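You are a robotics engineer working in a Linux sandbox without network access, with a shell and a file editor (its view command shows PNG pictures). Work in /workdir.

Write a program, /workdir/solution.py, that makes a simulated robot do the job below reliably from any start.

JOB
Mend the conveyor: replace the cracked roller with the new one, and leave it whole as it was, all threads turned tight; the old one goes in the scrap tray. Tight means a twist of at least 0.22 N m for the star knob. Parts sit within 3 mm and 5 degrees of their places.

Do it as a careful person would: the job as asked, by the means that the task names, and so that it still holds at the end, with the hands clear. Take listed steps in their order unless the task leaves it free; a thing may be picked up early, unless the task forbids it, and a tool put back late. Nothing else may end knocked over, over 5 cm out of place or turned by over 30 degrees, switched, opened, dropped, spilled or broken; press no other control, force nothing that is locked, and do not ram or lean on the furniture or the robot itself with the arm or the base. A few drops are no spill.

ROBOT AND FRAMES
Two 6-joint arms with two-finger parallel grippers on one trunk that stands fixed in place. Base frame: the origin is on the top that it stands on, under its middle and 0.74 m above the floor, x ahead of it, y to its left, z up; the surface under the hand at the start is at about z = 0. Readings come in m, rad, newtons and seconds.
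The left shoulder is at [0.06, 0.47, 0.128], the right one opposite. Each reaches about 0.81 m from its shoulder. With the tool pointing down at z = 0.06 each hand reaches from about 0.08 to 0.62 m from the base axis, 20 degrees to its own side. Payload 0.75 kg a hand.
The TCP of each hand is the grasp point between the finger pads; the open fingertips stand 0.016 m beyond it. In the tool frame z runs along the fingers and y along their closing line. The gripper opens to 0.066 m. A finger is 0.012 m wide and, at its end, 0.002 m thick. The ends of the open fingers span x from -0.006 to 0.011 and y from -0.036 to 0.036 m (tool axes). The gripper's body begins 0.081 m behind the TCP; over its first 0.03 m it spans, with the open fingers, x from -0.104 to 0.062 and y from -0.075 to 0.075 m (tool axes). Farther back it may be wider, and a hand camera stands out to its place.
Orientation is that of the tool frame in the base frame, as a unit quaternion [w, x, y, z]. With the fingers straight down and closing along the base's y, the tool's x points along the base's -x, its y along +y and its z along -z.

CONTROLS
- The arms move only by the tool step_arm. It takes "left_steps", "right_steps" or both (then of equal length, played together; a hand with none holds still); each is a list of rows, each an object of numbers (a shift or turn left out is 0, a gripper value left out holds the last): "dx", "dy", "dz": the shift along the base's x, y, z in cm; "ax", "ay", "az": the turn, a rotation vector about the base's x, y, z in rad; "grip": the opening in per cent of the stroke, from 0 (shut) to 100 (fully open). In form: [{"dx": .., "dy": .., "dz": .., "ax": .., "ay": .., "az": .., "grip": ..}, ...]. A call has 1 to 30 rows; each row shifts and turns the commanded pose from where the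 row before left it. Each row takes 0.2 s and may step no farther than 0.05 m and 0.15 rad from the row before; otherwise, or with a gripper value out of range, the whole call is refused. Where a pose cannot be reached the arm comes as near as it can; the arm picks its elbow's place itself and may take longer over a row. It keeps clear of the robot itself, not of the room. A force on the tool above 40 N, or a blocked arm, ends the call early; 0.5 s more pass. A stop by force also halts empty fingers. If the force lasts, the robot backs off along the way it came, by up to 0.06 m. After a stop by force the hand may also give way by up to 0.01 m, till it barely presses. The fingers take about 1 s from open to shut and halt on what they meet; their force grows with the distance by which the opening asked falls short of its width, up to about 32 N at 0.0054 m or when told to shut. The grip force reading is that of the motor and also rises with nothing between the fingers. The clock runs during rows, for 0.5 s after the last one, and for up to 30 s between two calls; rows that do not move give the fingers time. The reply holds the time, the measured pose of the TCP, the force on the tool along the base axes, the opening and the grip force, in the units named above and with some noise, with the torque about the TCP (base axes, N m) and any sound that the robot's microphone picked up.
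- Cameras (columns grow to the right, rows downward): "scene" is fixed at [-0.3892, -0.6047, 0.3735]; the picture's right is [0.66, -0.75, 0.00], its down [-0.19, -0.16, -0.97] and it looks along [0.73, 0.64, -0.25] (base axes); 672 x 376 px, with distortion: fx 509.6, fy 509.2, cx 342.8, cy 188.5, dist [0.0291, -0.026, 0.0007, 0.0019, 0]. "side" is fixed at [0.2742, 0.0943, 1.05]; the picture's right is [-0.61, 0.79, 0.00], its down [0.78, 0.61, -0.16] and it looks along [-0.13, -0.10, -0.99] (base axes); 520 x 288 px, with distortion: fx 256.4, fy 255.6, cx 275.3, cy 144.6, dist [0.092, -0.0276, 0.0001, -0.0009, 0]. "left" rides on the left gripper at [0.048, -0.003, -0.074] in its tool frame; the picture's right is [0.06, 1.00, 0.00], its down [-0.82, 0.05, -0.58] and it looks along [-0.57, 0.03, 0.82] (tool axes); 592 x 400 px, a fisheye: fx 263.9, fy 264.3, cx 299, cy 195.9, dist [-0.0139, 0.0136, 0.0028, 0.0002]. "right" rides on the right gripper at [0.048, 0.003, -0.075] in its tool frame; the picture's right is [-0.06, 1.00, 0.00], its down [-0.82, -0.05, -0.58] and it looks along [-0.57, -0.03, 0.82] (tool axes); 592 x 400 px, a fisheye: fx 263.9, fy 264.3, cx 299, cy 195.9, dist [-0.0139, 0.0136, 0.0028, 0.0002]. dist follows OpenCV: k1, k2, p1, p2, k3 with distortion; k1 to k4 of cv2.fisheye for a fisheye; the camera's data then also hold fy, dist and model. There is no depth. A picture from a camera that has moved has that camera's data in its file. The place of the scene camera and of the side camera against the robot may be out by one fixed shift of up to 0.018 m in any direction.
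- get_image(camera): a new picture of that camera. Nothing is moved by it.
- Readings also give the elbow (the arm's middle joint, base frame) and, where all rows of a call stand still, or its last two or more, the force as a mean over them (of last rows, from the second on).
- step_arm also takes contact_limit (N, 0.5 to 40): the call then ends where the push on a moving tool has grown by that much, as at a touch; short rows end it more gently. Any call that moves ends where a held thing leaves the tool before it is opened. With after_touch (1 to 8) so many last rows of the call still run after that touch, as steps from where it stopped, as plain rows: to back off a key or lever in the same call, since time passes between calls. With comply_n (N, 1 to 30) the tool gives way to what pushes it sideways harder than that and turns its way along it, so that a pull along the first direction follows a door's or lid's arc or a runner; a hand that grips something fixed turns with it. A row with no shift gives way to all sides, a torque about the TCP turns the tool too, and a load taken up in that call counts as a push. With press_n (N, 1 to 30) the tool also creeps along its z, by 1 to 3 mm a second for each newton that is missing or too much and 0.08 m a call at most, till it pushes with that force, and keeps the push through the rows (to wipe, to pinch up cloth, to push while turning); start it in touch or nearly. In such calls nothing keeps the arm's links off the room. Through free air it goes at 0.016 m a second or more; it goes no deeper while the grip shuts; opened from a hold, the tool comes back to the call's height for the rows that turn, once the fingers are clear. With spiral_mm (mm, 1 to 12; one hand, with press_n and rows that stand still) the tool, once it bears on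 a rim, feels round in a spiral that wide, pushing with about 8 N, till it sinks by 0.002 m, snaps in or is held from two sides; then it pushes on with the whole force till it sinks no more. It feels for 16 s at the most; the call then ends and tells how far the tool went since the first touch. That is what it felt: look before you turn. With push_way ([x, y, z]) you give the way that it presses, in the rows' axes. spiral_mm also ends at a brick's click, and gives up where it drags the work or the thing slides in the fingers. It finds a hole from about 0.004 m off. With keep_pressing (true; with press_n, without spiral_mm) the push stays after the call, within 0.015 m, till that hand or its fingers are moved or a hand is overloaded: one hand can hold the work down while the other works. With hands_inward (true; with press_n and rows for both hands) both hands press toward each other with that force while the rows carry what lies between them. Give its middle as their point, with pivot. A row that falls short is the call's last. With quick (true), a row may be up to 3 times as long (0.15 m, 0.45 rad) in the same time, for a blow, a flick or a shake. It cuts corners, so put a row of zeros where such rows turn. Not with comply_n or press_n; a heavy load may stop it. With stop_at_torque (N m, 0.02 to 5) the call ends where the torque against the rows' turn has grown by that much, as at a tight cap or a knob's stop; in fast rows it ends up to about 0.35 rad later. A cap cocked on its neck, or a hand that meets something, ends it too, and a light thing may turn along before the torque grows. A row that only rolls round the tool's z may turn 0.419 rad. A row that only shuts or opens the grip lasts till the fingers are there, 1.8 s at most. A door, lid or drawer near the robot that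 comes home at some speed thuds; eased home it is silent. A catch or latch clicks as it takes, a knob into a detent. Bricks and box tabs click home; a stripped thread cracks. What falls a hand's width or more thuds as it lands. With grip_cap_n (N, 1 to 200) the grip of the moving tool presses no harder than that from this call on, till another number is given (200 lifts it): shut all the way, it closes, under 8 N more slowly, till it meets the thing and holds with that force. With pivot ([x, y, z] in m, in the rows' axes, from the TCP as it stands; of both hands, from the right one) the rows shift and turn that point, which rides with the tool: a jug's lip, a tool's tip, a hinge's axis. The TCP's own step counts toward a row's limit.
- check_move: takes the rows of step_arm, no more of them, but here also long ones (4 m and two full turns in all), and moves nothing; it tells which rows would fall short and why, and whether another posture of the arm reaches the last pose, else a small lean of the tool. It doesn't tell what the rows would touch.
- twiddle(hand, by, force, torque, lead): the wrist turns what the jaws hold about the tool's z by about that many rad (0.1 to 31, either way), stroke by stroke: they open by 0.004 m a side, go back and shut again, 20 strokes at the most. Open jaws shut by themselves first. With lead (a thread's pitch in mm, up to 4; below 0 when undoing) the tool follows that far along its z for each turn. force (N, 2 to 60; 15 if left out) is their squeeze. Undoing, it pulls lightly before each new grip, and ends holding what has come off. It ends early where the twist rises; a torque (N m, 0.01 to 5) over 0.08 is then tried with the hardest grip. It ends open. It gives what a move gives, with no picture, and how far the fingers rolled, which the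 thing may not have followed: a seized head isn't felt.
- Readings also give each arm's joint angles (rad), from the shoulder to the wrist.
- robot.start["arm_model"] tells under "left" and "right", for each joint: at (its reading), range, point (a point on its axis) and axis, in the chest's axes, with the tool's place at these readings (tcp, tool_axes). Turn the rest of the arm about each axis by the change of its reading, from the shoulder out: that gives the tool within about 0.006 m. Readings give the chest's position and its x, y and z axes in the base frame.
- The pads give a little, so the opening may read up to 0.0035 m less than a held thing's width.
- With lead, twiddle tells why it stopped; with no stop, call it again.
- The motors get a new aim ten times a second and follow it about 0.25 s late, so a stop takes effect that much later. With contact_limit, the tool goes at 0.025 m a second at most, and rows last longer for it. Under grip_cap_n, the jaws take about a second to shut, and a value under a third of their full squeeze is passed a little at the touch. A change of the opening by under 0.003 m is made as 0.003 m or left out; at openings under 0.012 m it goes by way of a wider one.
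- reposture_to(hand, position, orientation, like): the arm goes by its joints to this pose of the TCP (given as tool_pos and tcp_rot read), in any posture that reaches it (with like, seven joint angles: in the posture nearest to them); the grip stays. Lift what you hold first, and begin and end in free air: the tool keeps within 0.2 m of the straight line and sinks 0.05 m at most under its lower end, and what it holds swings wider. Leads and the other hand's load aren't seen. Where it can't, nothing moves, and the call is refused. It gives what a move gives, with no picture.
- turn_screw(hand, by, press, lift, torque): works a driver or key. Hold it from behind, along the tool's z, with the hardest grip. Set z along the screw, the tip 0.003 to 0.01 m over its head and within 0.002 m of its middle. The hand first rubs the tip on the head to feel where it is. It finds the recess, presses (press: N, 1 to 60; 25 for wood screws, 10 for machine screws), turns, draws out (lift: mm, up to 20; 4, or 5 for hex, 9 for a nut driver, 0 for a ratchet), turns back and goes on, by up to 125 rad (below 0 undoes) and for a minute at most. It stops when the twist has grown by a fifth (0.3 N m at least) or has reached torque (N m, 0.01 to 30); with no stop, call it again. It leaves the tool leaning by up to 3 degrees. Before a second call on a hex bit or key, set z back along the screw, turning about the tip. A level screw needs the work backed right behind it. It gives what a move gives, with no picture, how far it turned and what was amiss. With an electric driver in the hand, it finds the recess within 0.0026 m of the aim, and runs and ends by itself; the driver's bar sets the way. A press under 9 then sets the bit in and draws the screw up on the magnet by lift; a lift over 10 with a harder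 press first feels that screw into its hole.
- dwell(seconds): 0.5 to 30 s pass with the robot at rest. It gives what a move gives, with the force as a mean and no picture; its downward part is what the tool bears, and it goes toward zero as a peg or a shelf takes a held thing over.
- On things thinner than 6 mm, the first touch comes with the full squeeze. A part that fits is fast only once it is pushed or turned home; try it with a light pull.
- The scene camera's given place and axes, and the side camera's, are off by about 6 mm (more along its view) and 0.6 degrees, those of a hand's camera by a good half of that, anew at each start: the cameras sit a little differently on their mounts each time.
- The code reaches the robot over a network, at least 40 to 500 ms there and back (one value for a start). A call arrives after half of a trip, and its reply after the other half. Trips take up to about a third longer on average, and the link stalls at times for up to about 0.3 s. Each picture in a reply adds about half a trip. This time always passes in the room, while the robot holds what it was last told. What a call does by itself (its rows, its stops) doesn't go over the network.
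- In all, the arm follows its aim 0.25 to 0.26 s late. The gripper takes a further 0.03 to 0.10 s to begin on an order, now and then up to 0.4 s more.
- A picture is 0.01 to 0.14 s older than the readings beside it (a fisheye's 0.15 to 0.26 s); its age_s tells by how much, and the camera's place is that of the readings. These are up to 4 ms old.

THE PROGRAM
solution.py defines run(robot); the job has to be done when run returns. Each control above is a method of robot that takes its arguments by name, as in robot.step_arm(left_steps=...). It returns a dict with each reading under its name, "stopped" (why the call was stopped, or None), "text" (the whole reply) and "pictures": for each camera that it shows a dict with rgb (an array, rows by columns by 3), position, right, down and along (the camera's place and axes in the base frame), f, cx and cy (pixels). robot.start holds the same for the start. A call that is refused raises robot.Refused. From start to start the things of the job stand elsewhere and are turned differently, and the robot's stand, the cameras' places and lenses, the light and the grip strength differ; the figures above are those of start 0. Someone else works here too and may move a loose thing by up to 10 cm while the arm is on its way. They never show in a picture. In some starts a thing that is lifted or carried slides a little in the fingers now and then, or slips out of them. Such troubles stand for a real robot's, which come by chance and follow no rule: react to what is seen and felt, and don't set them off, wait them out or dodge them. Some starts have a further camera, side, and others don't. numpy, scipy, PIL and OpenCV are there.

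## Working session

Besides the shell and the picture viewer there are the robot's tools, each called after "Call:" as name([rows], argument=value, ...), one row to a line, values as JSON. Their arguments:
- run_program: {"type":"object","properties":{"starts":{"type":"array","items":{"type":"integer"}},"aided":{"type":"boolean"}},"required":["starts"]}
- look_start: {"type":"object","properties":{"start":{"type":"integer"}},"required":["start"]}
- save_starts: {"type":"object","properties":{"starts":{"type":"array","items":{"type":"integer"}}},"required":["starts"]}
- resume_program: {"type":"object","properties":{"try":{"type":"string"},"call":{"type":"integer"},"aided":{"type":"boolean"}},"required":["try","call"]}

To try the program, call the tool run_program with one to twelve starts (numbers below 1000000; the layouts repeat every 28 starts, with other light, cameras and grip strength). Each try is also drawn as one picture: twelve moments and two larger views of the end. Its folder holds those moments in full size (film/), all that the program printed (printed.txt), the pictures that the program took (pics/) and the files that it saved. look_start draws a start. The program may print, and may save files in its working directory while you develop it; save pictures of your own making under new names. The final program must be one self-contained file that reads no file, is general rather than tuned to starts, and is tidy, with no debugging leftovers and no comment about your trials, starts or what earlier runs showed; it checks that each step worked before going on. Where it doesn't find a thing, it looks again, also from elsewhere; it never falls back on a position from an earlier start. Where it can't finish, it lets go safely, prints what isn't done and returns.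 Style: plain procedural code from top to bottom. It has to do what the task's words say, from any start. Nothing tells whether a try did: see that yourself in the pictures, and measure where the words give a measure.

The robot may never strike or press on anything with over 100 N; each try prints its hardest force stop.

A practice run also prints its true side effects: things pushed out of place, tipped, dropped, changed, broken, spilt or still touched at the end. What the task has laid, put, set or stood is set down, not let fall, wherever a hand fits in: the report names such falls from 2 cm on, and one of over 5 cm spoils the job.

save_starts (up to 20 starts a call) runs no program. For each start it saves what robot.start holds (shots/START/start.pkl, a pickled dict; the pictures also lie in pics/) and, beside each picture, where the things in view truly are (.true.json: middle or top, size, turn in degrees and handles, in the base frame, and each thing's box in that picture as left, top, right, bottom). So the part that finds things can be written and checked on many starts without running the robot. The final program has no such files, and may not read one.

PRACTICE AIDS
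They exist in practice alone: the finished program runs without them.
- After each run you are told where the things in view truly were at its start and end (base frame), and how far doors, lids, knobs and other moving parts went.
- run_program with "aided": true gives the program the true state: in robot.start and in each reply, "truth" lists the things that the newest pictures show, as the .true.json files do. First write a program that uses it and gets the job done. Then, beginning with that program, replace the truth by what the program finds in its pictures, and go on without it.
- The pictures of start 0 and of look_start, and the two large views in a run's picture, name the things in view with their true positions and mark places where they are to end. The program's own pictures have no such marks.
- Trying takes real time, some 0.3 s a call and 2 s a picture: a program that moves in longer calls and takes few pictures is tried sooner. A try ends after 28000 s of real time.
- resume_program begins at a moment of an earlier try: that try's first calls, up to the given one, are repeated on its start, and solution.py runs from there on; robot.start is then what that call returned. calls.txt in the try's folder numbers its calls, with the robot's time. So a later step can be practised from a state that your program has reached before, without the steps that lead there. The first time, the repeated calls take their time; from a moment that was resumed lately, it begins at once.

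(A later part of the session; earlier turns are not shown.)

```bash
cd /workdir && cat src/p2.py
```

```text
# ---------------------------------------------------------------- pictures

# The outline of a finger's face that the hand camera sees, in the tool frame, with the jaws shut.
FINGER = np.array([[16.87, 18.63, -23.06], [8.88, .58, 17.48], [-.67, -.08, 15.73], [-27.17, 7.29, -56.73]]) / 1000
CELL = .004
GRID = np.stack(np.meshgrid(np.arange(-.28, .72, CELL), np.arange(-.72, .72, CELL), indexing='ij'), -1)


def camera_frame(pic):
    U, _, V = np.linalg.svd(np.column_stack([pic['right'], pic['down'], pic['along']]))
    return frame(pic['position'], U @ V)


def project(pic, P):
    """Points in a hand camera's frame to pixels."""
    k, r = pic['dist'], np.maximum(length(P[..., :2]), 1e-9)
    a = np.arctan2(r, P[..., 2])
    bent = a * (1 + k[0] * a ** 2 + k[1] * a ** 4 + k[2] * a ** 6 + k[3] * a ** 8)
    return P[..., :2] * (bent / r)[..., None] * [pic['f'], pic['fy']] + [pic['cx'], pic['cy']]


def rays(pic, uv):
    scale = np.array([pic['f'], pic['fy']])
    guess = (uv - [pic['cx'], pic['cy']]) / scale
    for _ in range(4):
        a = np.maximum(length(guess), 1e-9)[..., None]
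        ray = np.concatenate([guess * np.sin(a) / a, np.cos(a)], -1)
        guess = guess + (uv - project(pic, ray)) / scale
    return ray


def sample(image, uv, border=cv2.BORDER_REPLICATE):
    at = uv.astype(np.float32).reshape(len(uv), -1, 2)
    return cv2.remap(image, at, None, cv2.INTER_LINEAR, borderMode=border).reshape(uv.shape[:-1] + image.shape[2:])


def in_sight(pic, uv):
    return sample(pic['sight'], uv, cv2.BORDER_CONSTANT) == 255


def across(pic, P, ways):
    """Where edge points fall in the picture, and the edges' normals there."""
    uv = project(pic, P)
    t = unit(project(pic, P + 1e-4 * ways) - uv)
    return uv, np.column_stack([-t[:, 1], t[:, 0]])


def prepare(pic, mount, gap):
    """Adds a white-balanced image, its brightness, and the part that the fingers leave in sight."""
    rgb = pic['rgb'].astype(np.float32)
    some = rgb[::3, ::3].reshape(-1, 3)
    grey = some[(some.max(1) > 60) & (some.max(1) < 250) & (some.min(1) > .72 * some.max(1))]
    gain = 1 / np.median(grey / grey.mean(1, keepdims=True), 0) if len(grey) > 50 else np.ones(3)
    height, width = rgb.shape[:2]
    sight = np.zeros((height, width), np.uint8)
    cv2.circle(sight, (round(pic['cx']), round(pic['cy'])), width // 2 - 6, 255, -1)
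    jaw = np.vstack([[.035, .15, -.04], [.03, .045, -.037], [.026, .012, -.04], FINGER,
                     [-.03, .008, -.08], [-.03, .1, -.12]])
    finger = np.vstack([FINGER[0] + .45 * (FINGER[0] - FINGER[1]), FINGER[1:]])
    for side in (-1, 1):
        for corners, closing in ((jaw, [[width / 2 + side * width, 2 * height]]), (finger, np.zeros((0, 2)))):
            P = (corners + [0, gap / 2, 0]) * [1, side, 1]
            uv = project(pic, put(inv(mount), np.vstack([np.linspace(a, b, 8) for a, b in zip(P, P[1:])])))
            cv2.fillPoly(sight, [np.round(np.vstack([uv, closing])).astype(np.int32)], 0)
    sight[-30:] = 0
    return dict(pic, image=cv2.GaussianBlur(rgb * gain.astype(np.float32), (0, 0), .5),
                bright=float(np.percentile(rgb.max(2), 80)), sight=cv2.erode(sight, np.ones((7, 7), np.uint8)))


def colours(pic, rgb):
    """How far each pixel has each colour, from 0 to about 1."""
    r, g, b = rgb[..., 0], rgb[..., 1], rgb[..., 2]
    has = np.zeros(rgb.shape[:-1] + (8,), np.float32)
    rich, hue = (r - b) / (r + b + 30), (r - g) / np.maximum(r - b, 1)
    has[..., BLUE] = ramp(-rich, .04, .2)
    has[..., WARM] = ramp(rich, .08, .4) * ramp(hue, .85, .7)
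    has[..., RED] = ramp(rich, .1, .25) * ramp(hue, .7, .85)
    has[..., YELLOW] = ramp(rich, .1, .25) * ramp(hue, .38, .28)
    has[..., BROWN] = ramp(rich, .1, .2) * ramp(hue, .28, .38) * ramp(hue, .85, .7)
    has[..., DARK] = 1.6 * ramp(np.log((rgb.max(-1) + 5) / pic['bright']), 0, -2) * ramp(abs(rich), .3, .12)
    return has


def find_mount(pic, given, gap):
    """Where the camera truly sits in the tool frame, from the fingers' outline in its picture."""
    P, ways = [], []
    for side in (-1, 1):
        corners = (FINGER + [0, gap / 2, 0]) * [1, side, 1]
        for a, b, shares in zip(corners, corners[1:], ((.15, .93, 12), (.3, .7, 3), (.05, .85, 14))):
            P.append(a + np.linspace(*shares)[:, None] * (b - a))
            ways.append(np.tile(-side * unit(b - a), (shares[2], 1)))
    P, ways, x = np.vstack(P), np.vstack(ways), np.zeros(6)
    grey = pic['rgb'].max(2).astype(np.float32)
    bright = np.percentile(grey, 75)

    def mount(x):
        return frame(given[:3, 3] + .004 * x[:3], turn(.005 * x[3:]) @ given[:3, :3])

    def misses(x):
        return ((project(pic, put(inv(mount(x)), P)) - seen) * normal).sum(1)

    for reach in (30, 20, 10, 5, 3):
        T = inv(mount(x))
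        uv, normal = across(pic, put(T, P), ways @ T[:3, :3].T)
        steps = np.arange(-reach - 4, reach + 4.01, .5)
        profile = sample(grey, uv[:, None] + steps[:, None] * normal[:, None])
        outer, inner = profile[:, :-8], profile[:, 8:]
        drop = np.log((outer + 15) / (inner + 15)) * ramp(inner / bright, .8, .5) * ramp(outer / bright, .4, .7)
        window = np.clip(drop.argmax(1)[:, None] + np.arange(-2, 11), 0, len(steps) - 1)
        slope = np.maximum(-np.diff(np.take_along_axis(profile, window, 1)), 0) ** 2
        seen = uv + ((slope * (steps[window][:, :-1] + .25)).sum(1) / (slope.sum(1) + 1e-9))[:, None] * normal
        for _ in range(5):
            x = descend(misses, x, 4 * (drop.max(1) > .2) / (1 + (6 * misses(x) / reach) ** 2))
    return mount(x) if np.mean(abs(misses(x)) < .7) > .5 else given


def descend(misses, x, weights):
    """One least-squares step, with x held lightly to zero."""
    r = misses(x)
    J = np.column_stack([(misses(x + e) - r) / 1e-3 for e in np.eye(len(x)) * 1e-3])
    return x - np.linalg.solve(J.T @ (J * weights[:, None]) + np.eye(len(x)), J.T @ (weights * r) + x)


def visible_edges(pic, solids, others, shades, pitch):
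    """The points of the solids' outline at which one of these colours ends, with inward normals."""
    P, ways, inside = outline([s for s in solids if s[3] in shades], pitch)
    uv, normal = across(pic, P, ways)
    keep = in_sight(pic, uv) & in_sight(pic, uv + 3 * normal) & in_sight(pic, uv - 3 * normal)
    keep &= cast(solids + others, unit(P))[0] > length(P) - .0008
    P, uv, normal, inside = P[keep], uv[keep], normal[keep], inside[keep]
    met = np.array([cast(solids + others, rays(pic, uv + s * normal))[1] for s in (-3, -.3, .3, 3)])
    backwards = met[2] != inside
    normal[backwards], met[:, backwards] = -normal[backwards], met[::-1, backwards]
    keep = (met[2:] == inside).all(0) & (met[:2] != inside).all(0)
    return P[keep], uv[keep], normal[keep], inside[keep], met[1, keep]


def seek(pic, uv, normal, inside, outside, reach):
    """Finds the change of colour along each normal; gives its place and how plain it is."""
    steps = np.arange(-reach - 3, reach + 3.01, .5)
    at = uv[:, None] + steps[:, None] * normal[:, None]
    along = np.column_stack([-normal[:, 1], normal[:, 0]])[:, None]
    rgb = sum(sample(pic['image'], at + s * along) for s in (-1, 0, 1)) / 3
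    has, each, n = colours(pic, rgb), np.arange(len(uv)), len(steps) - 12
    lead = has[each, :, inside] - has[each, :, outside]
    rise = sum(lead[:, 6 + a:6 + a + n] - lead[:, 6 - a:6 - a + n] for a in (1, 2, 4, 6)) / 4
    rise *= ramp(has[each, :, inside][:, 11:11 + n], .1, .45) * in_sight(pic, at[:, 6:-6])
    best = (rise * (1 - .25 * (steps[6:-6] / reach) ** 2)).argmax(1)
    window = best[:, None] + np.arange(13)
    piece = rgb[each[:, None], window]
    change = piece[:, -2:].mean(1) - piece[:, :2].mean(1)
    slope = np.maximum((np.diff(piece, axis=1) * change[:, None]).sum(2), 0) ** 2
    offset = (slope * (steps[window][:, :-1] + .25)).sum(1) / (slope.sum(1) + 1e-9)
    return uv + offset[:, None] * normal, ramp(rise[each, best], .1, .3)


def fit(pic, T, solids, others, spread, pivot=None, reaches=(12, 6, 3, 2), shades=None):
    """Fits a model's outline to the picture. T, the others and the pivot are in the camera's frame.

    spread says how far T may be off along and about its own axes. Gives the pose, the number of
    outline points that were met, and their share of those in sight.
    """
    pivot = T[:3, 3] if pivot is None else pivot
    axes = np.kron(np.eye(2), T[:3, :3]) * spread
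    shades = shades or [solids[0][3]]
    pitch = np.clip(length(T[:3, 3]) / 60, .001, .003) if DARK in shades else .003

    def change(x):
        d = axes @ x
        return frame(d[:3]) @ turned(d[3:], pivot)

    def misses(x):
        return ((project(pic, put(change(x), P)) - seen) * normal).sum(1)

    x = np.zeros(6)
    for reach in reaches:
        P, uv, normal, inside, outside = visible_edges(pic, moved(change(x) @ T, solids), others, shades, pitch)
        if len(P) < 8:
            return T, 0, 0.
        P = put(inv(change(x)), P)
        seen, plain = seek(pic, uv, normal, inside, outside, reach)
        for scale in np.array([.5, .35, .25, .2, .2]) * reach:
            x = descend(misses, x, plain / (1 + (misses(x) / scale) ** 2) ** 2 / max(1., scale) ** 2 / 2)
    met = (plain > .3) & (abs(misses(x)) < 1.2)
    pic['debug'] = dict(uv=project(pic, put(change(x), P)), seen=seen, met=met, r=misses(x), P=put(inv(T), P))  # DEV
    return change(x) @ T, int(met.sum()), met.mean()


def table_view(pic, height, hidden_by=()):
    """The colours on a level plane, cell by cell of GRID, and which cells are in sight."""
    P = put(inv(pic['frame']), np.dstack([GRID, np.full(GRID.shape[:2], height)]))
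    uv = project(pic, P)
    seen = in_sight(pic, uv) & (P[..., 2] > 0) & (length(P) < 2.2 * (pic['frame'][2, 3] - height))
    seen[seen] = cast(moved(inv(pic['frame']), hidden_by), unit(P[seen]))[1] == NONE
    return colours(pic, sample(pic['image'], uv)) * seen[..., None], seen


def match(view, solids, shades, yaws):
    """How well the solids, seen from above, match the view with their origin at each cell.

    shades maps the solids' colours to the colours to look for. Gives the best score and its yaw.
    """
    n = int(max(length(F[:2, 3]) + length(half) for _, F, half, _ in solids) / CELL) + 5
    cells = np.mgrid[-n:n + 1, -n:n + 1].reshape(2, -1).T * CELL
    met = cast(moved(frame([0, 0, -9]), solids), unit(np.c_[cells, np.full(len(cells), -9.)]))[1]
    scores = np.zeros((len(yaws),) + view.shape[:2], np.float32)
    for own, sought in shades.items():
        body = (met == own).reshape(2 * n + 1, -1).astype(np.float32)
        rim = cv2.dilate(body, np.ones((9, 9))) - cv2.dilate(body, np.ones((3, 3)))
        stencil, plane = (body / body.sum() - rim / rim.sum()) / len(shades), view[..., sought].copy()
        for score, yaw in zip(scores, yaws):
            spin = cv2.getRotationMatrix2D((n, n), np.degrees(yaw), 1)
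            score += cv2.filter2D(plane, -1, cv2.warpAffine(stencil, spin, body.shape), borderType=cv2.BORDER_CONSTANT)
    return scores.max(0), np.array(yaws)[scores.argmax(0)]
```

```bash
cd /workdir && cat src/p3.py
```

```text
# ---------------------------------------------------------------- the arms

HANDS = {'left': 1, 'right': -1}
JOINTS = [0, 1, 3, 4, 5, 6]
# First guesses, refined by every move: how far each joint hangs below its aim, and how far friction holds it back.
SAG = np.array([0, -14., -7., 0, 0, 0]) / 1000
PLAY = np.array([2.5, 14., 7., 3., 4., 2.]) / 1000
OPEN, WRIST_BACK, STRETCH, ROLL_RANGE = .066, .2, .598, 3.

job = SimpleNamespace()


class Trouble(Exception):
    """A step could not be done."""


def forward(arm, q):
    """The tool's pose, as it is read, and the Jacobian at these joint angles."""
    model, T, axes, points = arm.model, frame(arm.chest), [], []
    for j, angle in zip(JOINTS, q):
        axis, point = unit(np.array(model['axis'][j])), np.array(model['point'][j])
        axes.append(T[:3, :3] @ axis)
        points.append(put(T, point))
        T = T @ turned(axis * (angle - model['at'][j]), point)
    T = T @ arm.tool
    return T, np.hstack([np.cross(axes, T[:3, 3] - np.array(points)), axes]).T


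def take_readings(reply):
    for arm in job.arms.values():
        q = np.array(reply[arm.name + '_joint angles'])[JOINTS]
        T, J = forward(arm, q)
        miss = np.array(reply[arm.name + '_tool_pos']) - T[:3, 3]
        arm.q = q + np.linalg.lstsq(np.vstack([5 * J[:3], np.eye(6)]), np.r_[5 * miss, np.zeros(6)], rcond=None)[0]
        arm.read = forward(arm, arm.q)[0]
        arm.gap = reply[arm.name + '_finger_gap']
        arm.force = np.array(reply[arm.name + '_contact_force'])
        arm.twist = -np.array(reply[arm.name + '_ft_torque']) @ arm.read[:3, 2]
    job.reply = reply  # DEV


def corrected(arm, read):
    """A reading of the tool's pose, less the error that the camera last showed."""
    return frame(read[:3, 3] + arm.shift, turn(arm.tilt) @ read[:3, :3])


def pose(arm):
    return corrected(arm, arm.read)


def as_read(arm, T):
    return frame(T[:3, 3] - arm.shift, turn(-arm.tilt) @ T[:3, :3])


def roll(arm):
    """The wrist's roll, clockwise from above, from the middle of its range."""
    return arm.q[5] * arm.roll_sense


def stretch(arm, T):
    return length(put(as_read(arm, T), [0, 0, -WRIST_BACK]) - arm.shoulder)


def within_reach(arm, T):
    """The pose, leant towards the shoulder as far as is needed to reach it."""
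    for _ in range(90):
        if stretch(arm, T) < STRETCH:
            break
        T = turned(.008 * unit(np.cross(T[:3, 2], T[:3, 3] - arm.shoulder)), T[:3, 3]) @ T
    return T


def joints_for(arm, T):
    want, q = as_read(arm, within_reach(arm, T)), arm.q
    d = apart(arm.read, want)
    n = 1 + int(max(length(d[:3]) / .03, length(d[3:]) / .2))
    for share in np.minimum(np.arange(1, n + 4) / n, 1):
        F, J = forward(arm, q)
        q = q + np.linalg.solve(J.T @ J + 1e-6 * np.eye(6), J.T @ apart(F, between(arm.read, want, share)))
    q[5] = np.clip((q[5] + np.pi) % (2 * np.pi) - np.pi, -ROLL_RANGE, ROLL_RANGE)
    return q


def sync(arm):
    """Makes the commanded pose a known one where the arm rests; at the start and at a stop the robot sets its own."""
    arm.aim = np.clip(arm.q + arm.sag, *arm.limits)
    T = forward(arm, arm.aim)[0]
    try:
        take_readings(job.robot.reposture_to(
            hand=arm.name, position=T[:3, 3].tolist(), like=np.insert(arm.q, 2, 0).tolist(),
            orientation=np.roll(Rotation.from_matrix(T[:3, :3]).as_quat(), 1).tolist()))
    except job.robot.Refused:
        note('SYNC REFUSED')  # DEV
        pass


def play(arm, rows, **options):
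    """Plays the rows; gives the reason if they were stopped."""
    for first in range(0, len(rows), 30):
        reply = job.robot.step_arm(**{arm.name + '_steps': rows[first:first + 30]}, **options)
        take_readings(reply)
        if reply['stopped'] or 'press_n' in options:
            note('STOP', (reply['stopped'] or '')[:110], arm.force, round(arm.twist, 2))  # DEV
            sync(arm)
            return reply['stopped']
    return None


def row(d):
    return dict(zip(('dx', 'dy', 'dz', 'ax', 'ay', 'az'), map(float, np.r_[100 * d[:3], d[3:]])))


def grip_row(gap):
    return {'grip': float(np.clip(gap / OPEN * 100, 0, 100))}


def roll_rows(arm, to, step=.41):
    """Rows that roll the wrist to this angle."""
    angle = np.clip(to, -ROLL_RANGE, ROLL_RANGE) - arm.aim[5] * arm.roll_sense
    n = 1 + int(abs(angle) / step)
    arm.aim = arm.aim + np.eye(6)[5] * angle * arm.roll_sense
    return [row(np.r_[0, 0, 0, forward(arm, arm.aim)[0][:3, 2] * angle / n])] * n


def rows_to(arm, aim, step=.035):
    """Rows that take the commanded pose along a straight line to that of these joint angles."""
    aim = np.clip(aim, *arm.limits)
    A, B = forward(arm, arm.aim)[0], forward(arm, aim)[0]
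    swing = max(abs(aim - arm.aim).max(), length(apart(A, B)[3:]))
    n = 1 + int(max(length(B[:3, 3] - A[:3, 3]) / step, swing / min(.13, 6 * step)))
    while True:
        way = [frame(A[:3, 3] + s * (B[:3, 3] - A[:3, 3]), forward(arm, arm.aim + s * (aim - arm.aim))[0][:3, :3])
               for s in np.linspace(0, 1, n + 1)]
        steps = [apart(a, b) for a, b in zip(way, way[1:])]
        if max(length(d[3:]) for d in steps) < .145:
            break
        n += 1
    arm.aim = aim
    return [row(d) for d in steps]


def relax_rows(arm, lift=0.):
    """Rows that put the aim where the arm is, so that it neither presses nor creeps."""
    return rows_to(arm, arm.q + arm.sag + np.linalg.lstsq(forward(arm, arm.q)[1], np.eye(6)[2] * lift, rcond=.01)[0])


def move(arm, T, step=.035, free=.05, **options):
    """Goes to a pose, leading each joint by its friction.

    A miss smaller than free is taken to be due to the arm and not to a touch, and refines the sag and the friction.
    """
    q, before = joints_for(arm, T), arm.q
    way = q - before
    if abs(way).max() > .2:
        way = q - joints_for(arm, between(pose(arm), T, .8))
        way[5] = q[5] - before[5]
    sense = np.sign(way) * (abs(way) > .0007 * np.array([1, 1, 1, 2, 2, 2]))
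    stopped = play(arm, rows_to(arm, q + arm.sag + sense * arm.play, step) + [row(np.zeros(6))], **options)
    if not stopped and length(pose(arm)[:3, 3] - T[:3, 3]) < free:
        miss, far = np.clip(q - arm.q, -.03, .03), abs(q - before) > .03
        arm.sag = np.clip(arm.sag + np.where(far, .5, .4) * miss * abs(sense), SAG - .03, SAG + .03)
        arm.play = np.clip(arm.play + np.where(far, 0, .25) * miss * sense, .4 * PLAY, 1.7 * PLAY)
    return stopped


def settle(arm, T, within, tries=5, free=.05):
    """Moves until the tool is that near the pose."""
    T = within_reach(arm, T)
    for _ in range(tries):
        d = apart(pose(arm), T)
        if (length(d[:3]) < within and length(d[3:]) < 8 * within) or move(arm, T, .015, free):
            break
    note('  settle', mm(apart(pose(arm), T)[:3]), deg(apart(pose(arm), T)[3:]), _)  # DEV


def jaws(arm, gap):
    if abs(gap - arm.gap) > .001:
        play(arm, [grip_row(gap)])


def picture(arm):
    pic = prepare(job.robot.get_image(camera=arm.name)['pictures'][arm.name], arm.mount, arm.gap)
    pic['frame'], pic['read'] = pose(arm) @ arm.mount, arm.read
    keep(arm, pic)  # DEV
    return pic


def set_up(robot):
    job.robot, job.arms, start = robot, {}, robot.start
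    for name, side in HANDS.items():
        model, chest = start['arm_model'][name], np.array(start['chest position'])
        sense = np.sign(np.dot(model['axis'][6], model['tool_axes'][2]))
        z, wrist = sense * unit(np.array(model['axis'][6])), np.array(model['point'][6])
        y = unit(np.cross(z, model['tool_axes'][0]))
        job.arms[name] = SimpleNamespace(
            name=name, side=side, model=model, chest=chest, shoulder=chest + model['point'][1], roll_sense=sense,
            tool=frame(wrist + z * (z @ (model['tcp'] - wrist)), np.column_stack([np.cross(y, z), y, z])),
            limits=(np.array(model['range'])[JOINTS] + [.01, -.01]).T, shift=np.zeros(3), tilt=np.zeros(3),
            sag=SAG, play=PLAY)
    take_readings(start)
    for arm in job.arms.values():
        pic = start['pictures'][arm.name]
        arm.mount = find_mount(pic, inv(arm.read) @ camera_frame(pic), arm.gap)
        note('mount', arm.name, mm(arm.mount[:3, 3]))  # DEV
```

```bash
cd /workdir && cat src/p4.py; cat src/devlib.py
```

```text
# ---------------------------------------------------------------- what is known of the things

TILTS = [(frame(R=turn([a, 0, 0]) @ turn([0, 0, flip])), .2 * abs(a))
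         for a in np.radians([0, 7, -7, 14, -14, 21, -21, 28, -28]) for flip in (0, np.pi)]
KNOB_GRIP = KNOB_HEIGHT + .004
HOME = .003

# Of each kind: its solids and colour; the heights of its origin and of its face when it lies on the table;
# the yaws and twists to try when searching; the turns that leave it the same and the ways to hold it, each with a
# cost; its width in the jaws and the opening to take it; how it may shift in them; the height that clears its seat;
# the room to leave round it on the table.
KINDS = {
    'knob': dict(
        solids=KNOB, colour=DARK, rest=0., face=.036, yaws=[0.], twists=np.radians([0, 36, 18, 54]),
        turns=[(level([0, 0, 0], a), 0) for a in np.arange(5) * 2 * np.pi / 5],
        holds=[(down([0, 0, KNOB_GRIP], -1.03), 0)], width=.0305, opening=.046,
        shifts=[.002, .002, .002, .025, .025, .3], depth=.008, rim=.006, clear=.019),
    'guide': dict(
        solids=GUIDE, colour=BLUE, rest=0., face=.008, yaws=np.radians(range(0, 180, 5)), twists=[0, np.pi],
        turns=[(np.eye(4), 0)], holds=[(down([0, 0, .029], a) @ frame([-.012, 0, 0]), 0) for a in (0, np.pi)],
        width=.0034, opening=.022, shifts=[.004, .0003, .003, .003, .04, .01], depth=.0003, rim=.016, clear=.021),
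    'roller': dict(
        solids=ROLLER, colour=WARM, rest=ROLLER_RADIUS, face=.02, yaws=np.radians(range(0, 180, 10)), twists=[0],
        turns=TILTS, holds=[(down([x, 0, .008]), 4 * abs(x)) for x in (0, -.015, .015)], width=.031, opening=.041,
        shifts=[.005, .0015, .003, 1e-4, .06, .03], depth=.008, rim=.008, clear=.024),
    'tray': dict(solids=TRAY, colour=RED, rest=0., face=.02, yaws=np.radians(range(0, 180, 10)), twists=[0],
                 depth=.002),
    'cradle': dict(solids=CRADLE, colour=BROWN, rest=0., face=.008, yaws=np.radians(range(0, 180, 15)), twists=[0]),
}

ROBOT = [rod([0, 0, 0], [0, 0, .095], .042), rod([0, 0, .09], [-.15, 0, .56], .02),
         box([-.26, -.08, .52], [-.06, .08, .7])] \
    + [s for y in (-.47, .47) for s in (rod([.06, y, 0], [.06, y, .025], .11), rod([.06, y, 0], [.06, y, .2], .062),
                                        box([-.15, y - .06, 0], [0, y + .06, .06]))]
TABLE = [box([-2, -2, -1], [2, 2, 0])]
# In the conveyor's frame: the space behind it in which the leaflet leans, and the reach of the bench.
LEAFLET = moved(frame([.13, 0, 0], turn([0, .46, 0])), [box([0, -.38, -.1], [.4, .3, .36])])
BENCH = np.array([.4, .6])
FLOOR = np.dstack([GRID, 0 * GRID[..., 0]])


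def add_thing(name, kind, seat=None, **changes):
    """state is 'seated' (in the conveyor), 'held', 'loose' or 'lost'; pose is where it was last seen."""
    thing = SimpleNamespace(**{'sought': KINDS[kind]['colour'], **KINDS[kind], **changes}, name=name, kind=kind,
                            seat=seat, pose=seat, place=None, state='lost' if seat is None else 'seated')
    job.things.append(thing)
    return thing


def held_thing():
    return next((t for t in job.things if t.state == 'held'), None)


def solids_of(state, but=None):
    return [s for t in job.things if t.state == state and t is not but for s in moved(t.pose, t.solids)]


def obstacles(but=None):
    return ROBOT + moved(job.conveyor, FRAME) + solids_of('seated', but) + solids_of('loose', but)


def hand_points(gap):
    """Points on the outside of the hand, in the tool frame."""
    depths = np.linspace(-.017, .072, 13)
    marks = [-.017, .005, .028, .05, .072]
    fingers = [[np.interp(d, marks, xs), side * (gap / 2 + np.interp(d, marks, [.002, .012, .021, .025, .025])), -d]
               for d in depths for side in (-1, 1)
               for xs in ([-.004, -.01, -.018, -.028, -.02], [.01, .016, .024, .032, .025])]
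    blocks = [([-.022, .025], np.linspace(-.078, .078, 7), [-.072, -.1]), ([.064], [-.012, .012], [-.07, -.09]),
              ([-.106, -.08, -.055], [-.028, 0, .028], [-.1, -.125, -.15]), ([-.035, .035], [-.035, .035], [-.15, -.2])]
    return np.vstack([fingers] + [np.stack(np.meshgrid(*b), -1).reshape(-1, 3) for b in blocks])


def surface_points(thing):
    return outline(moved(frame([0, 0, -1]), thing.solids), .015)[0] + [0, 0, 1]


# ---------------------------------------------------------------- planning the hands' ways

def backed(T, distance):
    return T @ frame([0, 0, -distance])


def strain(arm, T):
    """The cost of a pose near the end of the arm's reach or of its roll, or with the elbow far back."""
    out = (put(T, [0, 0, -WRIST_BACK]) - arm.shoulder)[:2]
    twist = (heading(as_read(arm, T)) - np.arctan2(out[1], out[0])) % (2 * np.pi) - np.pi
    return 12 * max(0, stretch(arm, raised(T, .03)) - .58) + max(0, abs(twist) - 2.7) + .3 * max(0, .27 - length(out))


def room_for(poses, P, solids):
    """How clear of the solids these points of the tool are at each pose."""
    poses = np.array(poses)
    return clearance(np.einsum('nij,pj->npi', poses[:, :3, :3], P) + poses[:, None, :3, 3], solids).min(1)


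def choose(arm, options, gap, thing):
    """The index of the best of (tool pose, cost): clear of things, easy to reach and with little turning."""
    poses, P = [T for T, _ in options], hand_points(gap)
    room = np.min([room_for(poses, P, obstacles(thing)), 4 * room_for(poses, P, TABLE),
                   room_for([backed(T, .045) for T in poses], P, ROBOT)], 0)
    costs = np.interp(room, [-.1, 0, .005, .02], [4, .05, .01, 0]) \
        - 3 * np.minimum(room_for(poses, P, moved(job.conveyor, LEAFLET)), 0) \
        + [cost + strain(arm, T) + .004 * length(apart(pose(arm), T)[3:]) for T, cost in options]
    i = costs.argmin()  # DEV
    note('choose', i, 'of', len(options), 'cost', round(costs[i], 3), 'room', mm(room[i]), 'stretch', mm(stretch(arm, poses[i])), 'lean', deg(poses[i][:2, 2]))  # DEV
    return costs.argmin()


def plan_way(arm, T):
    """A way up, across and down to a pose, as low and straight as keeps the hand and its load clear of everything."""
    thing, here, shares = held_thing(), pose(arm), np.linspace(0, 1, 12)
    P = np.vstack([hand_points(arm.gap)] + ([put(thing.in_hand, surface_points(thing))] if thing else []))
    things, leaflet = TABLE, []
    if job.conveyor is not None:
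        things, leaflet = TABLE + obstacles()[len(ROBOT):], moved(job.conveyor, LEAFLET)
    (ax, ay), (bx, by) = here[:2, 3], T[:2, 3]
    corners = [(max(ax, bx, .2), ay), (max(ax, bx, .2), by), (ax, by), (bx, ay), (.14, .22 * arm.side),
               (0, .22 * arm.side), (.27, .36 * arm.side)]
    best = np.inf, None
    for via in [[]] + [[frame([x, y, 0], F[:3, :3])] for x, y in corners for F in (here, T)]:
        marks = [here] + via + [T]
        detour = length(np.diff([F[:2, 3] for F in marks], axis=0)).sum() - length(T[:2, 3] - here[:2, 3])
        extra = .005 * detour + sum(.001 + .1 * strain(arm, raised(F, .12)) for F in via)
        if extra > best[0]:
            continue
        joints = [arm.q] + [joints_for(arm, raised(F, max(0, .12 - F[2, 3]))) for F in marks[1:]]
        turns = [corrected(arm, forward(arm, a + s * (b - a))[0])[:3, :3]
                 for a, b in zip(joints, joints[1:]) for s in shares]
        for height in np.arange(.06, .25, .015):
            cost = extra + .01 * (height - .06)
            if cost > best[0]:
                break
            way = [raised(F, max(0, height - F[2, 3])) for F in marks]
            line = [A[:3, 3] + s * (B[:3, 3] - A[:3, 3]) for A, B in zip(way, way[1:]) for s in shares]
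            poses = [frame(p, R) for p, R in zip(line, turns)]
            climbs = [between(A, B, s) for A, B in ((here, way[0]), (T, way[-1])) for s in (.3, .6)]
            cost += max(0, .016 - room_for(poses, P, things).min()) \
                + max(0, .016 - room_for(poses + climbs, P, ROBOT).min()) \
                + .25 * max(0, -room_for(poses, P, leaflet).min())
            best = min(best, (cost, way), key=lambda plan: plan[0])
    note('travel', arm.name, 'cost', mm(best[0]), [mm(F[:3, 3]) for F in best[1]])  # DEV
    return best[1] + [T]


def travel(arm, T):
    """Goes to a pose by a clear way; tells whether it got there."""
    sync(arm)
    for F in plan_way(arm, T):
        d = apart(pose(arm), within_reach(arm, F))
        if length(d[:3]) > .005 or length(d[3:]) > .03:
            stopped = move(arm, F, .025 if held_thing() else .035)
            check_hold(arm)
            if stopped:
                raise Trouble(f'the {arm.name} hand was stopped on its way')
    if length(pose(arm)[:3, 3] - T[:3, 3]) > .025: note('SHORT', mm(pose(arm)[:3, 3] - T[:3, 3]))  # DEV
    return length(pose(arm)[:3, 3] - T[:3, 3]) < .025


def park(arm):
    travel(arm, down([.34, .38 * arm.side, .27]))


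def use(arm):
    """Only one hand is over the work at a time."""
    if job.active is not arm:
        park(job.active)
        job.active = arm


def nearer_arm(*poses):
    return min(job.arms.values(), key=lambda arm: max(length(T[:2, 3] - arm.shoulder[:2]) for T in poses))


# ---------------------------------------------------------------- looking

NARROW, WIDE = (12, 6, 3, 2), (30, 15, 7, 3, 2)
VIEWPOINTS = ((.17, .2), (.24, .08), (.12, .27))


def in_the_way(pic, but=None):
    """Everything known that may hide something in this picture."""
    load = held_thing()
    return obstacles(but) + (moved(pic['frame'] @ inv(job.active.mount) @ load.in_hand, load.solids) if load else [])


def fit_in_room(pic, T, solids, others, spread, **options):
    """fit, with poses in the base frame."""
    C = inv(pic['frame'])
    T, count, share = fit(pic, C @ T, solids, moved(C, others), np.array(spread), **options)
    return pic['frame'] @ T, count, share


def take_error(arm, pic, seen_at):
    """Corrects the arm's readings so that the conveyor in this picture is where it belongs."""
    pic['frame'] = job.conveyor @ inv(seen_at) @ pic['frame']
    true = pic['frame'] @ inv(arm.mount)
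    arm.shift, arm.tilt = true[:3, 3] - pic['read'][:3, 3], turn_of(true[:3, :3] @ pic['read'][:3, :3].T)
    pic['frame'] = corrected(arm, pic['read']) @ arm.mount


def locate_hand(arm, pic, but=None, least=30):
    """Fits the conveyor, but for one part, to correct the arm's readings. Tells whether enough of it was seen."""
    solids = FRAME + moved(inv(job.conveyor), solids_of('seated', but))
    others = [s for t in job.things if t.state == 'held' for s in moved(pose(arm) @ t.in_hand, t.solids)]
    others += solids_of('loose') + (moved(but.pose, but.solids) if but and but.state == 'seated' else [])
    for spread, reaches in (([.004] * 3 + [.015] * 3, NARROW), ([.01] * 3 + [.04] * 3, WIDE)):
        T, count, share = fit_in_room(pic, job.conveyor, solids, others, spread, reaches=reaches,
                                      pivot=inv(arm.mount)[:3, 3], shades=[BLUE, WARM])
        if count >= least and share > .6:
            take_error(arm, pic, T)
            note('locate', arm.name, count, round(share, 2), mm(arm.shift), deg(arm.tilt), 'at', mm(put(inv(job.conveyor), pose(arm)[:3, 3])), 'roll', round(roll(arm), 1))  # DEV
            return True
        if least == 30: note('locate FAILED', count, round(share, 2))  # DEV
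    return False


def located_picture(arm, but=None):
    """A picture in which the conveyor shows where the hand is; taken from higher up if need be."""
    for height in (0, .025, .025):
        if height:
            lift(arm, height)
        pic = picture(arm)
        if locate_hand(arm, pic, but):
            return pic
    raise Trouble('the conveyor is not seen where it should be')


def measure(pic, thing, T, shift, depth):
    """Fits a thing that lies near this pose. Gives its pose and how well it is seen, from 0 to 1."""
    middle = np.mean([F[:3, 3] for _, F, _, _ in thing.solids[:2]], 0)
    spread = [shift, shift, depth, .03, .03, .3 if thing.kind == 'knob' else .1]
    best = T, 0
    for reaches in (NARROW, WIDE):
        for twist in thing.twists:
            start = T @ turned([0, 0, twist], middle * (thing.kind == 'guide') * 2)
            found, count, share = fit_in_room(pic, start, thing.solids, in_the_way(pic, thing), spread,
                                              pivot=put(inv(pic['frame']) @ start, middle), reaches=reaches)
            best = max(best, (found, share * ramp(count, 8, 24)), key=lambda pair: pair[1])
            if best[1] > .85:
                return best
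    return best


def spot(pics, thing):
    """Searches these pictures for a thing on the table, nearest to where it was first. Tells whether it was found."""
    cost = np.where((abs(put(inv(job.conveyor), FLOOR)[..., :2]) < BENCH + .02).all(-1), 0., 9.)
    if thing.pose is not None:
        cost += np.minimum(length(GRID - thing.pose[:2, 3]), .25)
    guesses = []
    for pic in pics:
        view = table_view(pic, thing.face, in_the_way(pic, thing))[0]
        scores, yaws = match(view, thing.solids, {thing.colour: thing.sought}, thing.yaws)
        for _ in range(4):
            cell = np.unravel_index((scores - cost).argmax(), scores.shape)
            if scores[cell] > .2:
                guesses.append((scores[cell] - cost[cell], pic, level(np.r_[GRID[cell], thing.rest], yaws[cell])))
            scores[length(GRID - GRID[cell]) < .04] = 0
    for score, pic, T in sorted(guesses, key=lambda guess: -guess[0])[:10]:
        T, quality = measure(pic, thing, T, .008, .012)
        note('spot', thing.name, round(score, 2), round(quality, 2), mm(T[:3, 3]), deg(heading(T)))  # DEV
        if quality > .55:
            thing.state, thing.pose = 'loose', level(np.r_[T[:2, 3], thing.rest], heading(T))
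            return True
    return False


def look_round(arm, x, y):
    """Three pictures from high above that cover the table on the arm's side and in the middle."""
    use(arm)
    if not held_thing():
        jaws(arm, OPEN)
    pics = []
    for pitch in (.3, -.15, -.6):
        T = frame(R=turn([0, -pitch, 0])) @ down([0, 0, 0])
        T = frame(np.array([x, y * arm.side, .38]) - put(T, arm.mount[:3, 3])) @ T
        if pics:
            move(arm, T)
        else:
            travel(arm, T)
        pics.append(picture(arm))
    return pics


def search(arm, thing):
    """Looks for a thing: first all round where it was, then over the whole table."""
    if not held_thing():
        jaws(arm, OPEN)
    for yaw in (0, 2.1, -2.1) if thing.pose is not None else ():
        views = [(down(np.r_[thing.pose[:2, 3] + [x, y], .17], yaw), length([x, y]))
                 for x in (-.05, 0, .05) for y in (-.05, 0, .05)]
        travel(arm, views[choose(arm, views, arm.gap, None)][0])
        if spot([picture(arm)], thing):
            return
    for x, y in VIEWPOINTS:
        for each in [arm] + [other for other in job.arms.values() if other is not arm and not held_thing()]:
            if spot(look_round(each, x, y), thing):
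                return
    raise Trouble(f'the {thing.name} is not found')
< truncated lines 301-546 >
...mm(best[1]), 'merit', mm(best[0]))  # DEV
    return thing.place is not None


def reserve_place(arm, thing):
    reserved = [t for t in job.things if t.place is not None and t.state == 'seated' and t is not thing]
    if not (choose_place(arm, thing, reserved) or choose_place(arm, thing, [])):
        raise Trouble(f'there is no room to lay the {thing.name}')


def place_is_bare(arm, thing):
    """Looks past the held thing whether anything has come to its place."""
    pic = picture(arm)
    measure_held(arm, pic, thing)
    taken = cv2.erode(coloured_cells(pic, in_the_way(pic))[0].astype(np.uint8), np.ones((5, 5))) > 0
    job.bare &= ~taken
    known = room_for([thing.place], surface_points(thing), solids_of('loose'))[0]
    return known > .005 and (clearance(FLOOR[taken] + [0, 0, .01], moved(thing.place, thing.solids)) > .02).all()


def lay_aside(arm, thing):
    """Lays the held thing at its place on the table, or at another if that will not do."""
    for _ in range(4):
        if thing.place is None:
            reserve_place(arm, thing)
        target = aim_load(arm, thing, thing.place)
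        if travel(arm, raised(target, .055) @ inv(thing.in_hand)) and place_is_bare(arm, thing) \
                and set_down(arm, thing, target):
            return
        note('PLACE TAKEN')  # DEV
        job.bare &= length(GRID - thing.place[:2, 3]) > .02
        thing.place = None
    raise Trouble(f'no bare place is found for the {thing.name}')


def bring_home(arm, thing, target):
    """Lowers the held thing onto or into its seat; where it stays too high, feels round for the hole or notch."""
    travel(arm, raised(target, thing.clear + .02) @ inv(thing.in_hand))
    measure_held(arm, located_picture(arm), thing)
    for _ in range(4):
        settle(arm, raised(target, thing.clear + .004) @ inv(thing.in_hand), .002, 3)
        measure_held(arm, located_picture(arm), thing)
        T = target @ inv(thing.in_hand)
        settle(arm, raised(T, thing.clear), .0007, free=.006)
        left = lower(arm, T, .003)
        note('home', thing.name, mm(left), mm(apart(target, pose(arm) @ thing.in_hand)[:3]))  # DEV
        if HOME < left < thing.rim + HOME:
            play(arm, [row(np.zeros(6))] * 3, press_n=5, spiral_mm=3)
            check_hold(arm)
            T[:2, 3] = pose(arm)[:2, 3]
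            left = lower(arm, T, .003)
            note('home FELT', thing.name, mm(left), mm(apart(target, pose(arm) @ thing.in_hand)[:3]))  # DEV
        if left < HOME:
            return
        lift(arm, thing.clear + .004 - left)
    raise Trouble(f'the {thing.name} does not go into its seat')


def sits_home(arm, thing):
    """Looks whether a part that was let go sits in its seat."""
    jaws(arm, OPEN)
    T, quality = measure(located_picture(arm, thing), thing, thing.seat, .003, .005)
    off = apart(thing.seat, T)
    note('check', thing.name, round(quality, 2), mm(off[:3]), deg(off[3:]))  # DEV
    if quality < .5:
        return False
    home = length(off[:2]) < .003 and abs(off[2]) < .0035 and (thing.kind == 'knob' or length(off[4:]) < .04)
    thing.pose = thing.seat if home else T
    return home


# ---------------------------------------------------------------- the knobs

HALF_STROKE, THREAD_LENGTH = 2.8, .0062


def along_guide(arm, p):
    """Of the two tool poses here whose camera looks along the guide, the one wound back farther."""
    poses = [down(p, heading(job.conveyor) + a) for a in (-np.pi / 2, np.pi / 2)]
    rolls = [joints_for(arm, T)[5] * arm.roll_sense for T in poses]
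    return poses[np.argmin([r if abs(r) < ROLL_RANGE - .2 else 9 for r in rolls])]


def reach_knob(arm, knob):
    use(arm)
    jaws(arm, OPEN)
    travel(arm, along_guide(arm, put(knob.seat, [0, 0, KNOB_HEIGHT + .05])))


def regrip(arm, knob, angle):
    """Opens, rolls the wrist to this angle, centres the fingers on the knob's head and grips it."""
    if play(arm, relax_rows(arm) + [grip_row(knob.opening)] + relax_rows(arm, .003) + roll_rows(arm, angle)):
        raise Trouble(f'the fingers catch beside the {knob.name}')
    close_round(arm, knob, down(put(knob.pose, [0, 0, KNOB_GRIP]), heading(pose(arm)) + np.pi))


def turn_knob(arm, knob, to, step=.41, **options):
    """Rolls the wrist to this angle with the knob, and keeps count of its height on the thread."""
    before = roll(arm)
    stopped = play(arm, roll_rows(arm, to, step), **options)
    knob.rise = min(knob.rise - (roll(arm) - before) * THREAD_PITCH / (2 * np.pi), THREAD_LENGTH)
    knob.pose = raised(knob.seat, max(knob.rise, 0))
    note('turned', round(roll(arm) - before, 2), 'rise', mm(knob.rise), mm(put(inv(knob.seat), pose(arm)[:3, 3])), 'gap', mm(arm.gap), 'twist', round(arm.twist, 2), 'lag', mm((arm.aim - arm.q)[5] * arm.roll_sense), arm.force)  # DEV
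    return stopped


def comes_off(arm, knob):
    """Pulls lightly at the gripped knob, and lifts it off if it is free."""
    start = pose(arm)
    for pull in (.005, .011):
        move(arm, raised(start, pull), free=0)
        note('pull', mm(pull), mm(pose(arm)[2, 3] - start[2, 3]), arm.force)  # DEV
        if pose(arm)[2, 3] < start[2, 3] + pull / 2 or not holds(arm, knob):
            return False
    knob.state, knob.in_hand = 'held', inv(start) @ down(put(knob.pose, [0, 0, KNOB_GRIP]), heading(start) + np.pi) \
        @ inv(knob.holds[0][0])
    lift(arm, knob.clear - .008)
    return True


def unscrew(arm, knob):
    reach_knob(arm, knob)
    located_picture(arm)
    for _ in range(14):
        regrip(arm, knob, HALF_STROKE)
        turn_knob(arm, knob, -HALF_STROKE)
        if knob.rise > THREAD_LENGTH - .001 and comes_off(arm, knob):
            return
    raise Trouble(f'the {knob.name} does not come off')


def start_thread(arm, knob):
    """Sets the held knob on its stud and turns it until a light pull shows that the thread has taken."""
    start = raised(knob.seat, THREAD_LENGTH)
    for _ in range(4):
        T = along_guide(arm, put(start, [0, 0, KNOB_GRIP]))
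        bring_home(arm, knob, level(start[:3, 3], heading(T @ knob.in_hand)))
        knob.state, knob.rise = 'seated', THREAD_LENGTH
        turn_knob(arm, knob, HALF_STROKE, .2, stop_at_torque=.2)
        if not comes_off(arm, knob):
            return
    raise Trouble(f'the thread of the {knob.name} does not take')


def tighten(arm, knob):
    """Turns on in small steps. Tells whether the knob bore the full twist twice running."""
    firm = 0
    for n in range(20):
        turn_knob(arm, knob, arm.aim[5] * arm.roll_sense + (.015 if firm else .05))
        firm = firm + 1 if arm.twist > KNOB_TWIST else 0
        if firm == 2 or (n > 5 and arm.twist < .1):
            break
    return firm == 2


def screw_down(arm, knob):
    """Runs the knob down its thread, slowly near the end, and tightens it."""
    for _ in range(14):
        regrip(arm, knob, -HALF_STROKE)
        if turn_knob(arm, knob, HALF_STROKE, .41 if knob.rise > .002 else .15, stop_at_torque=.15):
            if roll(arm) > HALF_STROKE - .6:
                regrip(arm, knob, 0.)
            if tighten(arm, knob):
                play(arm, relax_rows(arm) + [grip_row(knob.opening)])
                return lift(arm, .045)
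    raise Trouble(f'the {knob.name} does not get tight')


# ---------------------------------------------------------------- the steps of the job

def take_off(thing):
    arm = job.fitter
    if thing.state == 'seated' and thing.kind == 'knob':
        unscrew(arm, thing)
    elif thing.state != 'loose':
        grasp(arm, thing)
    if thing.state == 'held':
        lay_aside(arm, thing)


def lies_in_tray(arm, roller):
    inside = abs(put(inv(job.tray.pose), FLOOR)[..., :2]) < [.085, .045]
    area = table_view(picture(arm), .03)[0][inside.all(-1), roller.sought].sum() * CELL ** 2
    note('in tray', round(area * 1e4, 1))  # DEV
    return area > .0005


def scrap(roller):
    arm, tray = nearer_arm(job.tray.pose), job.tray
    grasp(arm, roller)
    for _ in range(5):
        # The tray is first seen from aside, where the roller does not hide it.
        away = unit(job.conveyor[:2, 3] - tray.pose[:2, 3])
        views = [(down(np.r_[tray.pose[:2, 3] + .15 * away, .16], np.arctan2(away[1], away[0]) + a), 0)
                 for a in (-1., 1.)]
        travel(arm, views[choose(arm, views, arm.gap, roller)][0])
        if not look_at(arm, tray):
            continue
        inside = raised(tray.pose, TRAY_FLOOR + ROLLER_RADIUS)
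        travel(arm, raised(aim_load(arm, roller, inside), .065) @ inv(roller.in_hand))
        measure_held(arm, picture(arm), roller)
        if look_at(arm, tray) and set_down(
                arm, roller, aim_load(arm, roller, raised(tray.pose, TRAY_FLOOR + ROLLER_RADIUS))):
            if lies_in_tray(arm, roller):
                return
            roller.state = 'lost'
            break
    raise Trouble(f'the {roller.name} is not in the {tray.name}')


def put_in(thing):
    arm = job.fitter if thing.kind == 'guide' else nearer_arm(thing.pose, thing.seat)
    grasp(arm, thing)
    bring_home(arm, thing, aim_load(arm, thing, thing.seat))
    let_go(arm, thing, 'seated')
    if not sits_home(arm, thing):
        raise Trouble(f'the {thing.name} does not sit right')


def put_on(knob):
    arm = job.fitter
    if knob.state == 'seated':
        reach_knob(arm, knob)
        located_picture(arm, knob)
    else:
        grasp(arm, knob)
        start_thread(arm, knob)
    screw_down(arm, knob)
    reach_knob(arm, knob)
    if not sits_home(arm, knob) and knob.rise > .0015:
        take_off(knob)
        raise Trouble(f'the {knob.name} was tight before it was down')


def free_hand(arm):
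    """Lays down what the hand holds, or else opens it and draws it back."""
    thing = held_thing()
    if thing and holds(arm, thing):
        lift(arm, .03)
        return lay_aside(arm, thing)
    if thing:
        thing.state, thing.pose = 'lost', pose(arm) @ thing.in_hand
    play(arm, relax_rows(arm) + [grip_row(min(OPEN, arm.gap + .012))])
    move(arm, backed(pose(arm), .05), .012, free=.006)


def persist(step, thing):
    """Does a step, and begins it anew after a trouble."""
    for attempt in range(6):
        try:
            note('=====', step.__name__, thing.name)  # DEV
            if attempt:
                free_hand(job.active)
            return step(thing)
        except Trouble as trouble:
            note('TROUBLE', trouble)  # DEV
            if attempt == 5:
                raise


def plan_job():
    """Finds all the things and gives the steps of the job."""
    slot, pics = survey()
    ends = (('near', -1), ('far', 1))
    knobs = [add_thing(f'{end} knob', 'knob', job.conveyor @ knob_seat(side), rise=0.) for end, side in ends]
    guides = [add_thing(f'{end} guide', 'guide', job.conveyor @ guide_seat(side)) for end, side in ends]
    for y in set(SLOTS) - {slot}:
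        add_thing('roller', 'roller', job.conveyor @ roller_seat(y))
    # The cracked roller only goes in the tray, so it may also be held aslant.
    old = add_thing('cracked roller', 'roller', job.conveyor @ roller_seat(slot), sought=BROWN, holds=[
        (frame([x, 0, 0], turn([0, b, 0])) @ down([0, 0, .008]), 2 * abs(x) + .1 * abs(b))
        for x in (0, -.02, .02) for b in np.radians([0, 12, -12, 24, -24, 34, -34])])
    new, job.tray = add_thing('new roller', 'roller', sought=YELLOW), add_thing('scrap tray', 'tray')
    new.seat = old.seat
    spot(pics, add_thing('cradle', 'cradle'))
    for thing in (new, job.tray):
        if not spot(pics, thing):
            search(job.active, thing)
    job.fitter = nearer_arm(*[knob.seat for knob in knobs])
    for thing in guides + knobs:
        reserve_place(job.fitter, thing)
    return [(take_off, thing) for thing in knobs + guides] + [(scrap, old), (put_in, new)] \
        + [(put_in, guide) for guide in guides[::-1]] + [(put_on, knob) for knob in knobs[::-1]]


def run(robot):
    set_up(robot)
    job.conveyor, job.things, job.active = None, [], job.arms['right']
    steps = None
    try:
        steps = plan_job()
        while steps:
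            persist(*steps[0])
            steps.pop(0)
        print('The conveyor is mended.')
    except (Trouble, robot.Refused) as trouble:
        print(f'Given up: {trouble}. Not done:',
              ', '.join(f'{step.__name__} {thing.name}'.replace('_', ' ') for step, thing in steps or []) or 'all')
    try:
        if steps:
            free_hand(job.active)
        park(job.active)
    except (Trouble, robot.Refused) as trouble:
        print(f'The hand could not be cleared: {trouble}.')

# ---- development only
import pickle as _pk, glob as _glob, os as _os, time as _time
from PIL import Image as _Im
RESUME=None
_out=[]
def note(*a):
    if not _out: _out.append(open('o.txt','w'))
    print(len(getattr(job.robot,'calls',[])),round(job.reply['time'],1),*a,file=_out[0],flush=True)
def mm(v): return np.round(np.array(v)*1000,1).tolist()
def deg(v): return np.round(np.degrees(v),1).tolist()
_kept=[]
def keep(arm,pic):
    _kept.append(dict(call=len(job.robot.calls),file=job.robot.calls[-1][3][arm.name],hand=arm.name,frame=pic['frame'],mount=arm.mount,gap=arm.gap,read=arm.read,q=arm.q))
    pic['kept']=_kept[-1]
class _Rec:
    def __init__(s,robot):
        s.robot=robot;s.Refused=robot.Refused;s.calls=[];s.old=[];s.start=robot.start;s.t0=_time.time();s.truth=[]
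        if RESUME:
            d=_pk.load(open(f'/workdir/runs/{RESUME[0]}/rec.pkl','rb'));s.start=d['start'];s.old=d['calls'][:RESUME[1]]
    def __getattr__(s,name):
        def call(**kw):
            k=len(s.calls)
            if k<len(s.old):
                n,okw,r,files=s.old[k];assert n==name,(k,n,name)
                s.calls.append((n,okw,r,files))
                if isinstance(r,str): raise s.Refused(r)
                r=dict(r);r['pictures']={c:dict(p,rgb=np.array(_Im.open(files[c]).convert('RGB'))) for c,p in r.get('pictures',{}).items()}
                s.truth=r.get('truth',s.truth)
                return r
            try: r=getattr(s.robot,name)(**kw)
            except s.Refused as e:
                s.calls.append((name,kw,str(e),{}));raise
            files={c:_os.path.abspath(max(_glob.glob(f'pics/*_{c}.png'),key=lambda f:int(f[5:].split('_')[0]))) for c in r.get('pictures',{})}
            s.calls.append((name,kw,dict(r,pictures={c:{a:b for a,b in p.items() if a!='rgb'} for c,p in r.get('pictures',{}).items()}),files))
            s.truth=r.get('truth',s.truth)
            if 'sound' in r.get('text','') or 'heard' in r.get('text',''): note('SOUND',[l for l in r['text'].split('\n') if 'sound' in l or 'heard' in l])
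            return r
        return call
_run=run
def run(robot):
    r=_Rec(robot)
    try: _run(r)
    finally:
        _pk.dump(dict(start=r.start,calls=r.calls,kept=_kept),open('rec.pkl','wb'))
        print('real',round(_time.time()-r.t0),'cpu',round(_time.process_time()),'pics',sum(len(c[3]) for c in r.calls))
```

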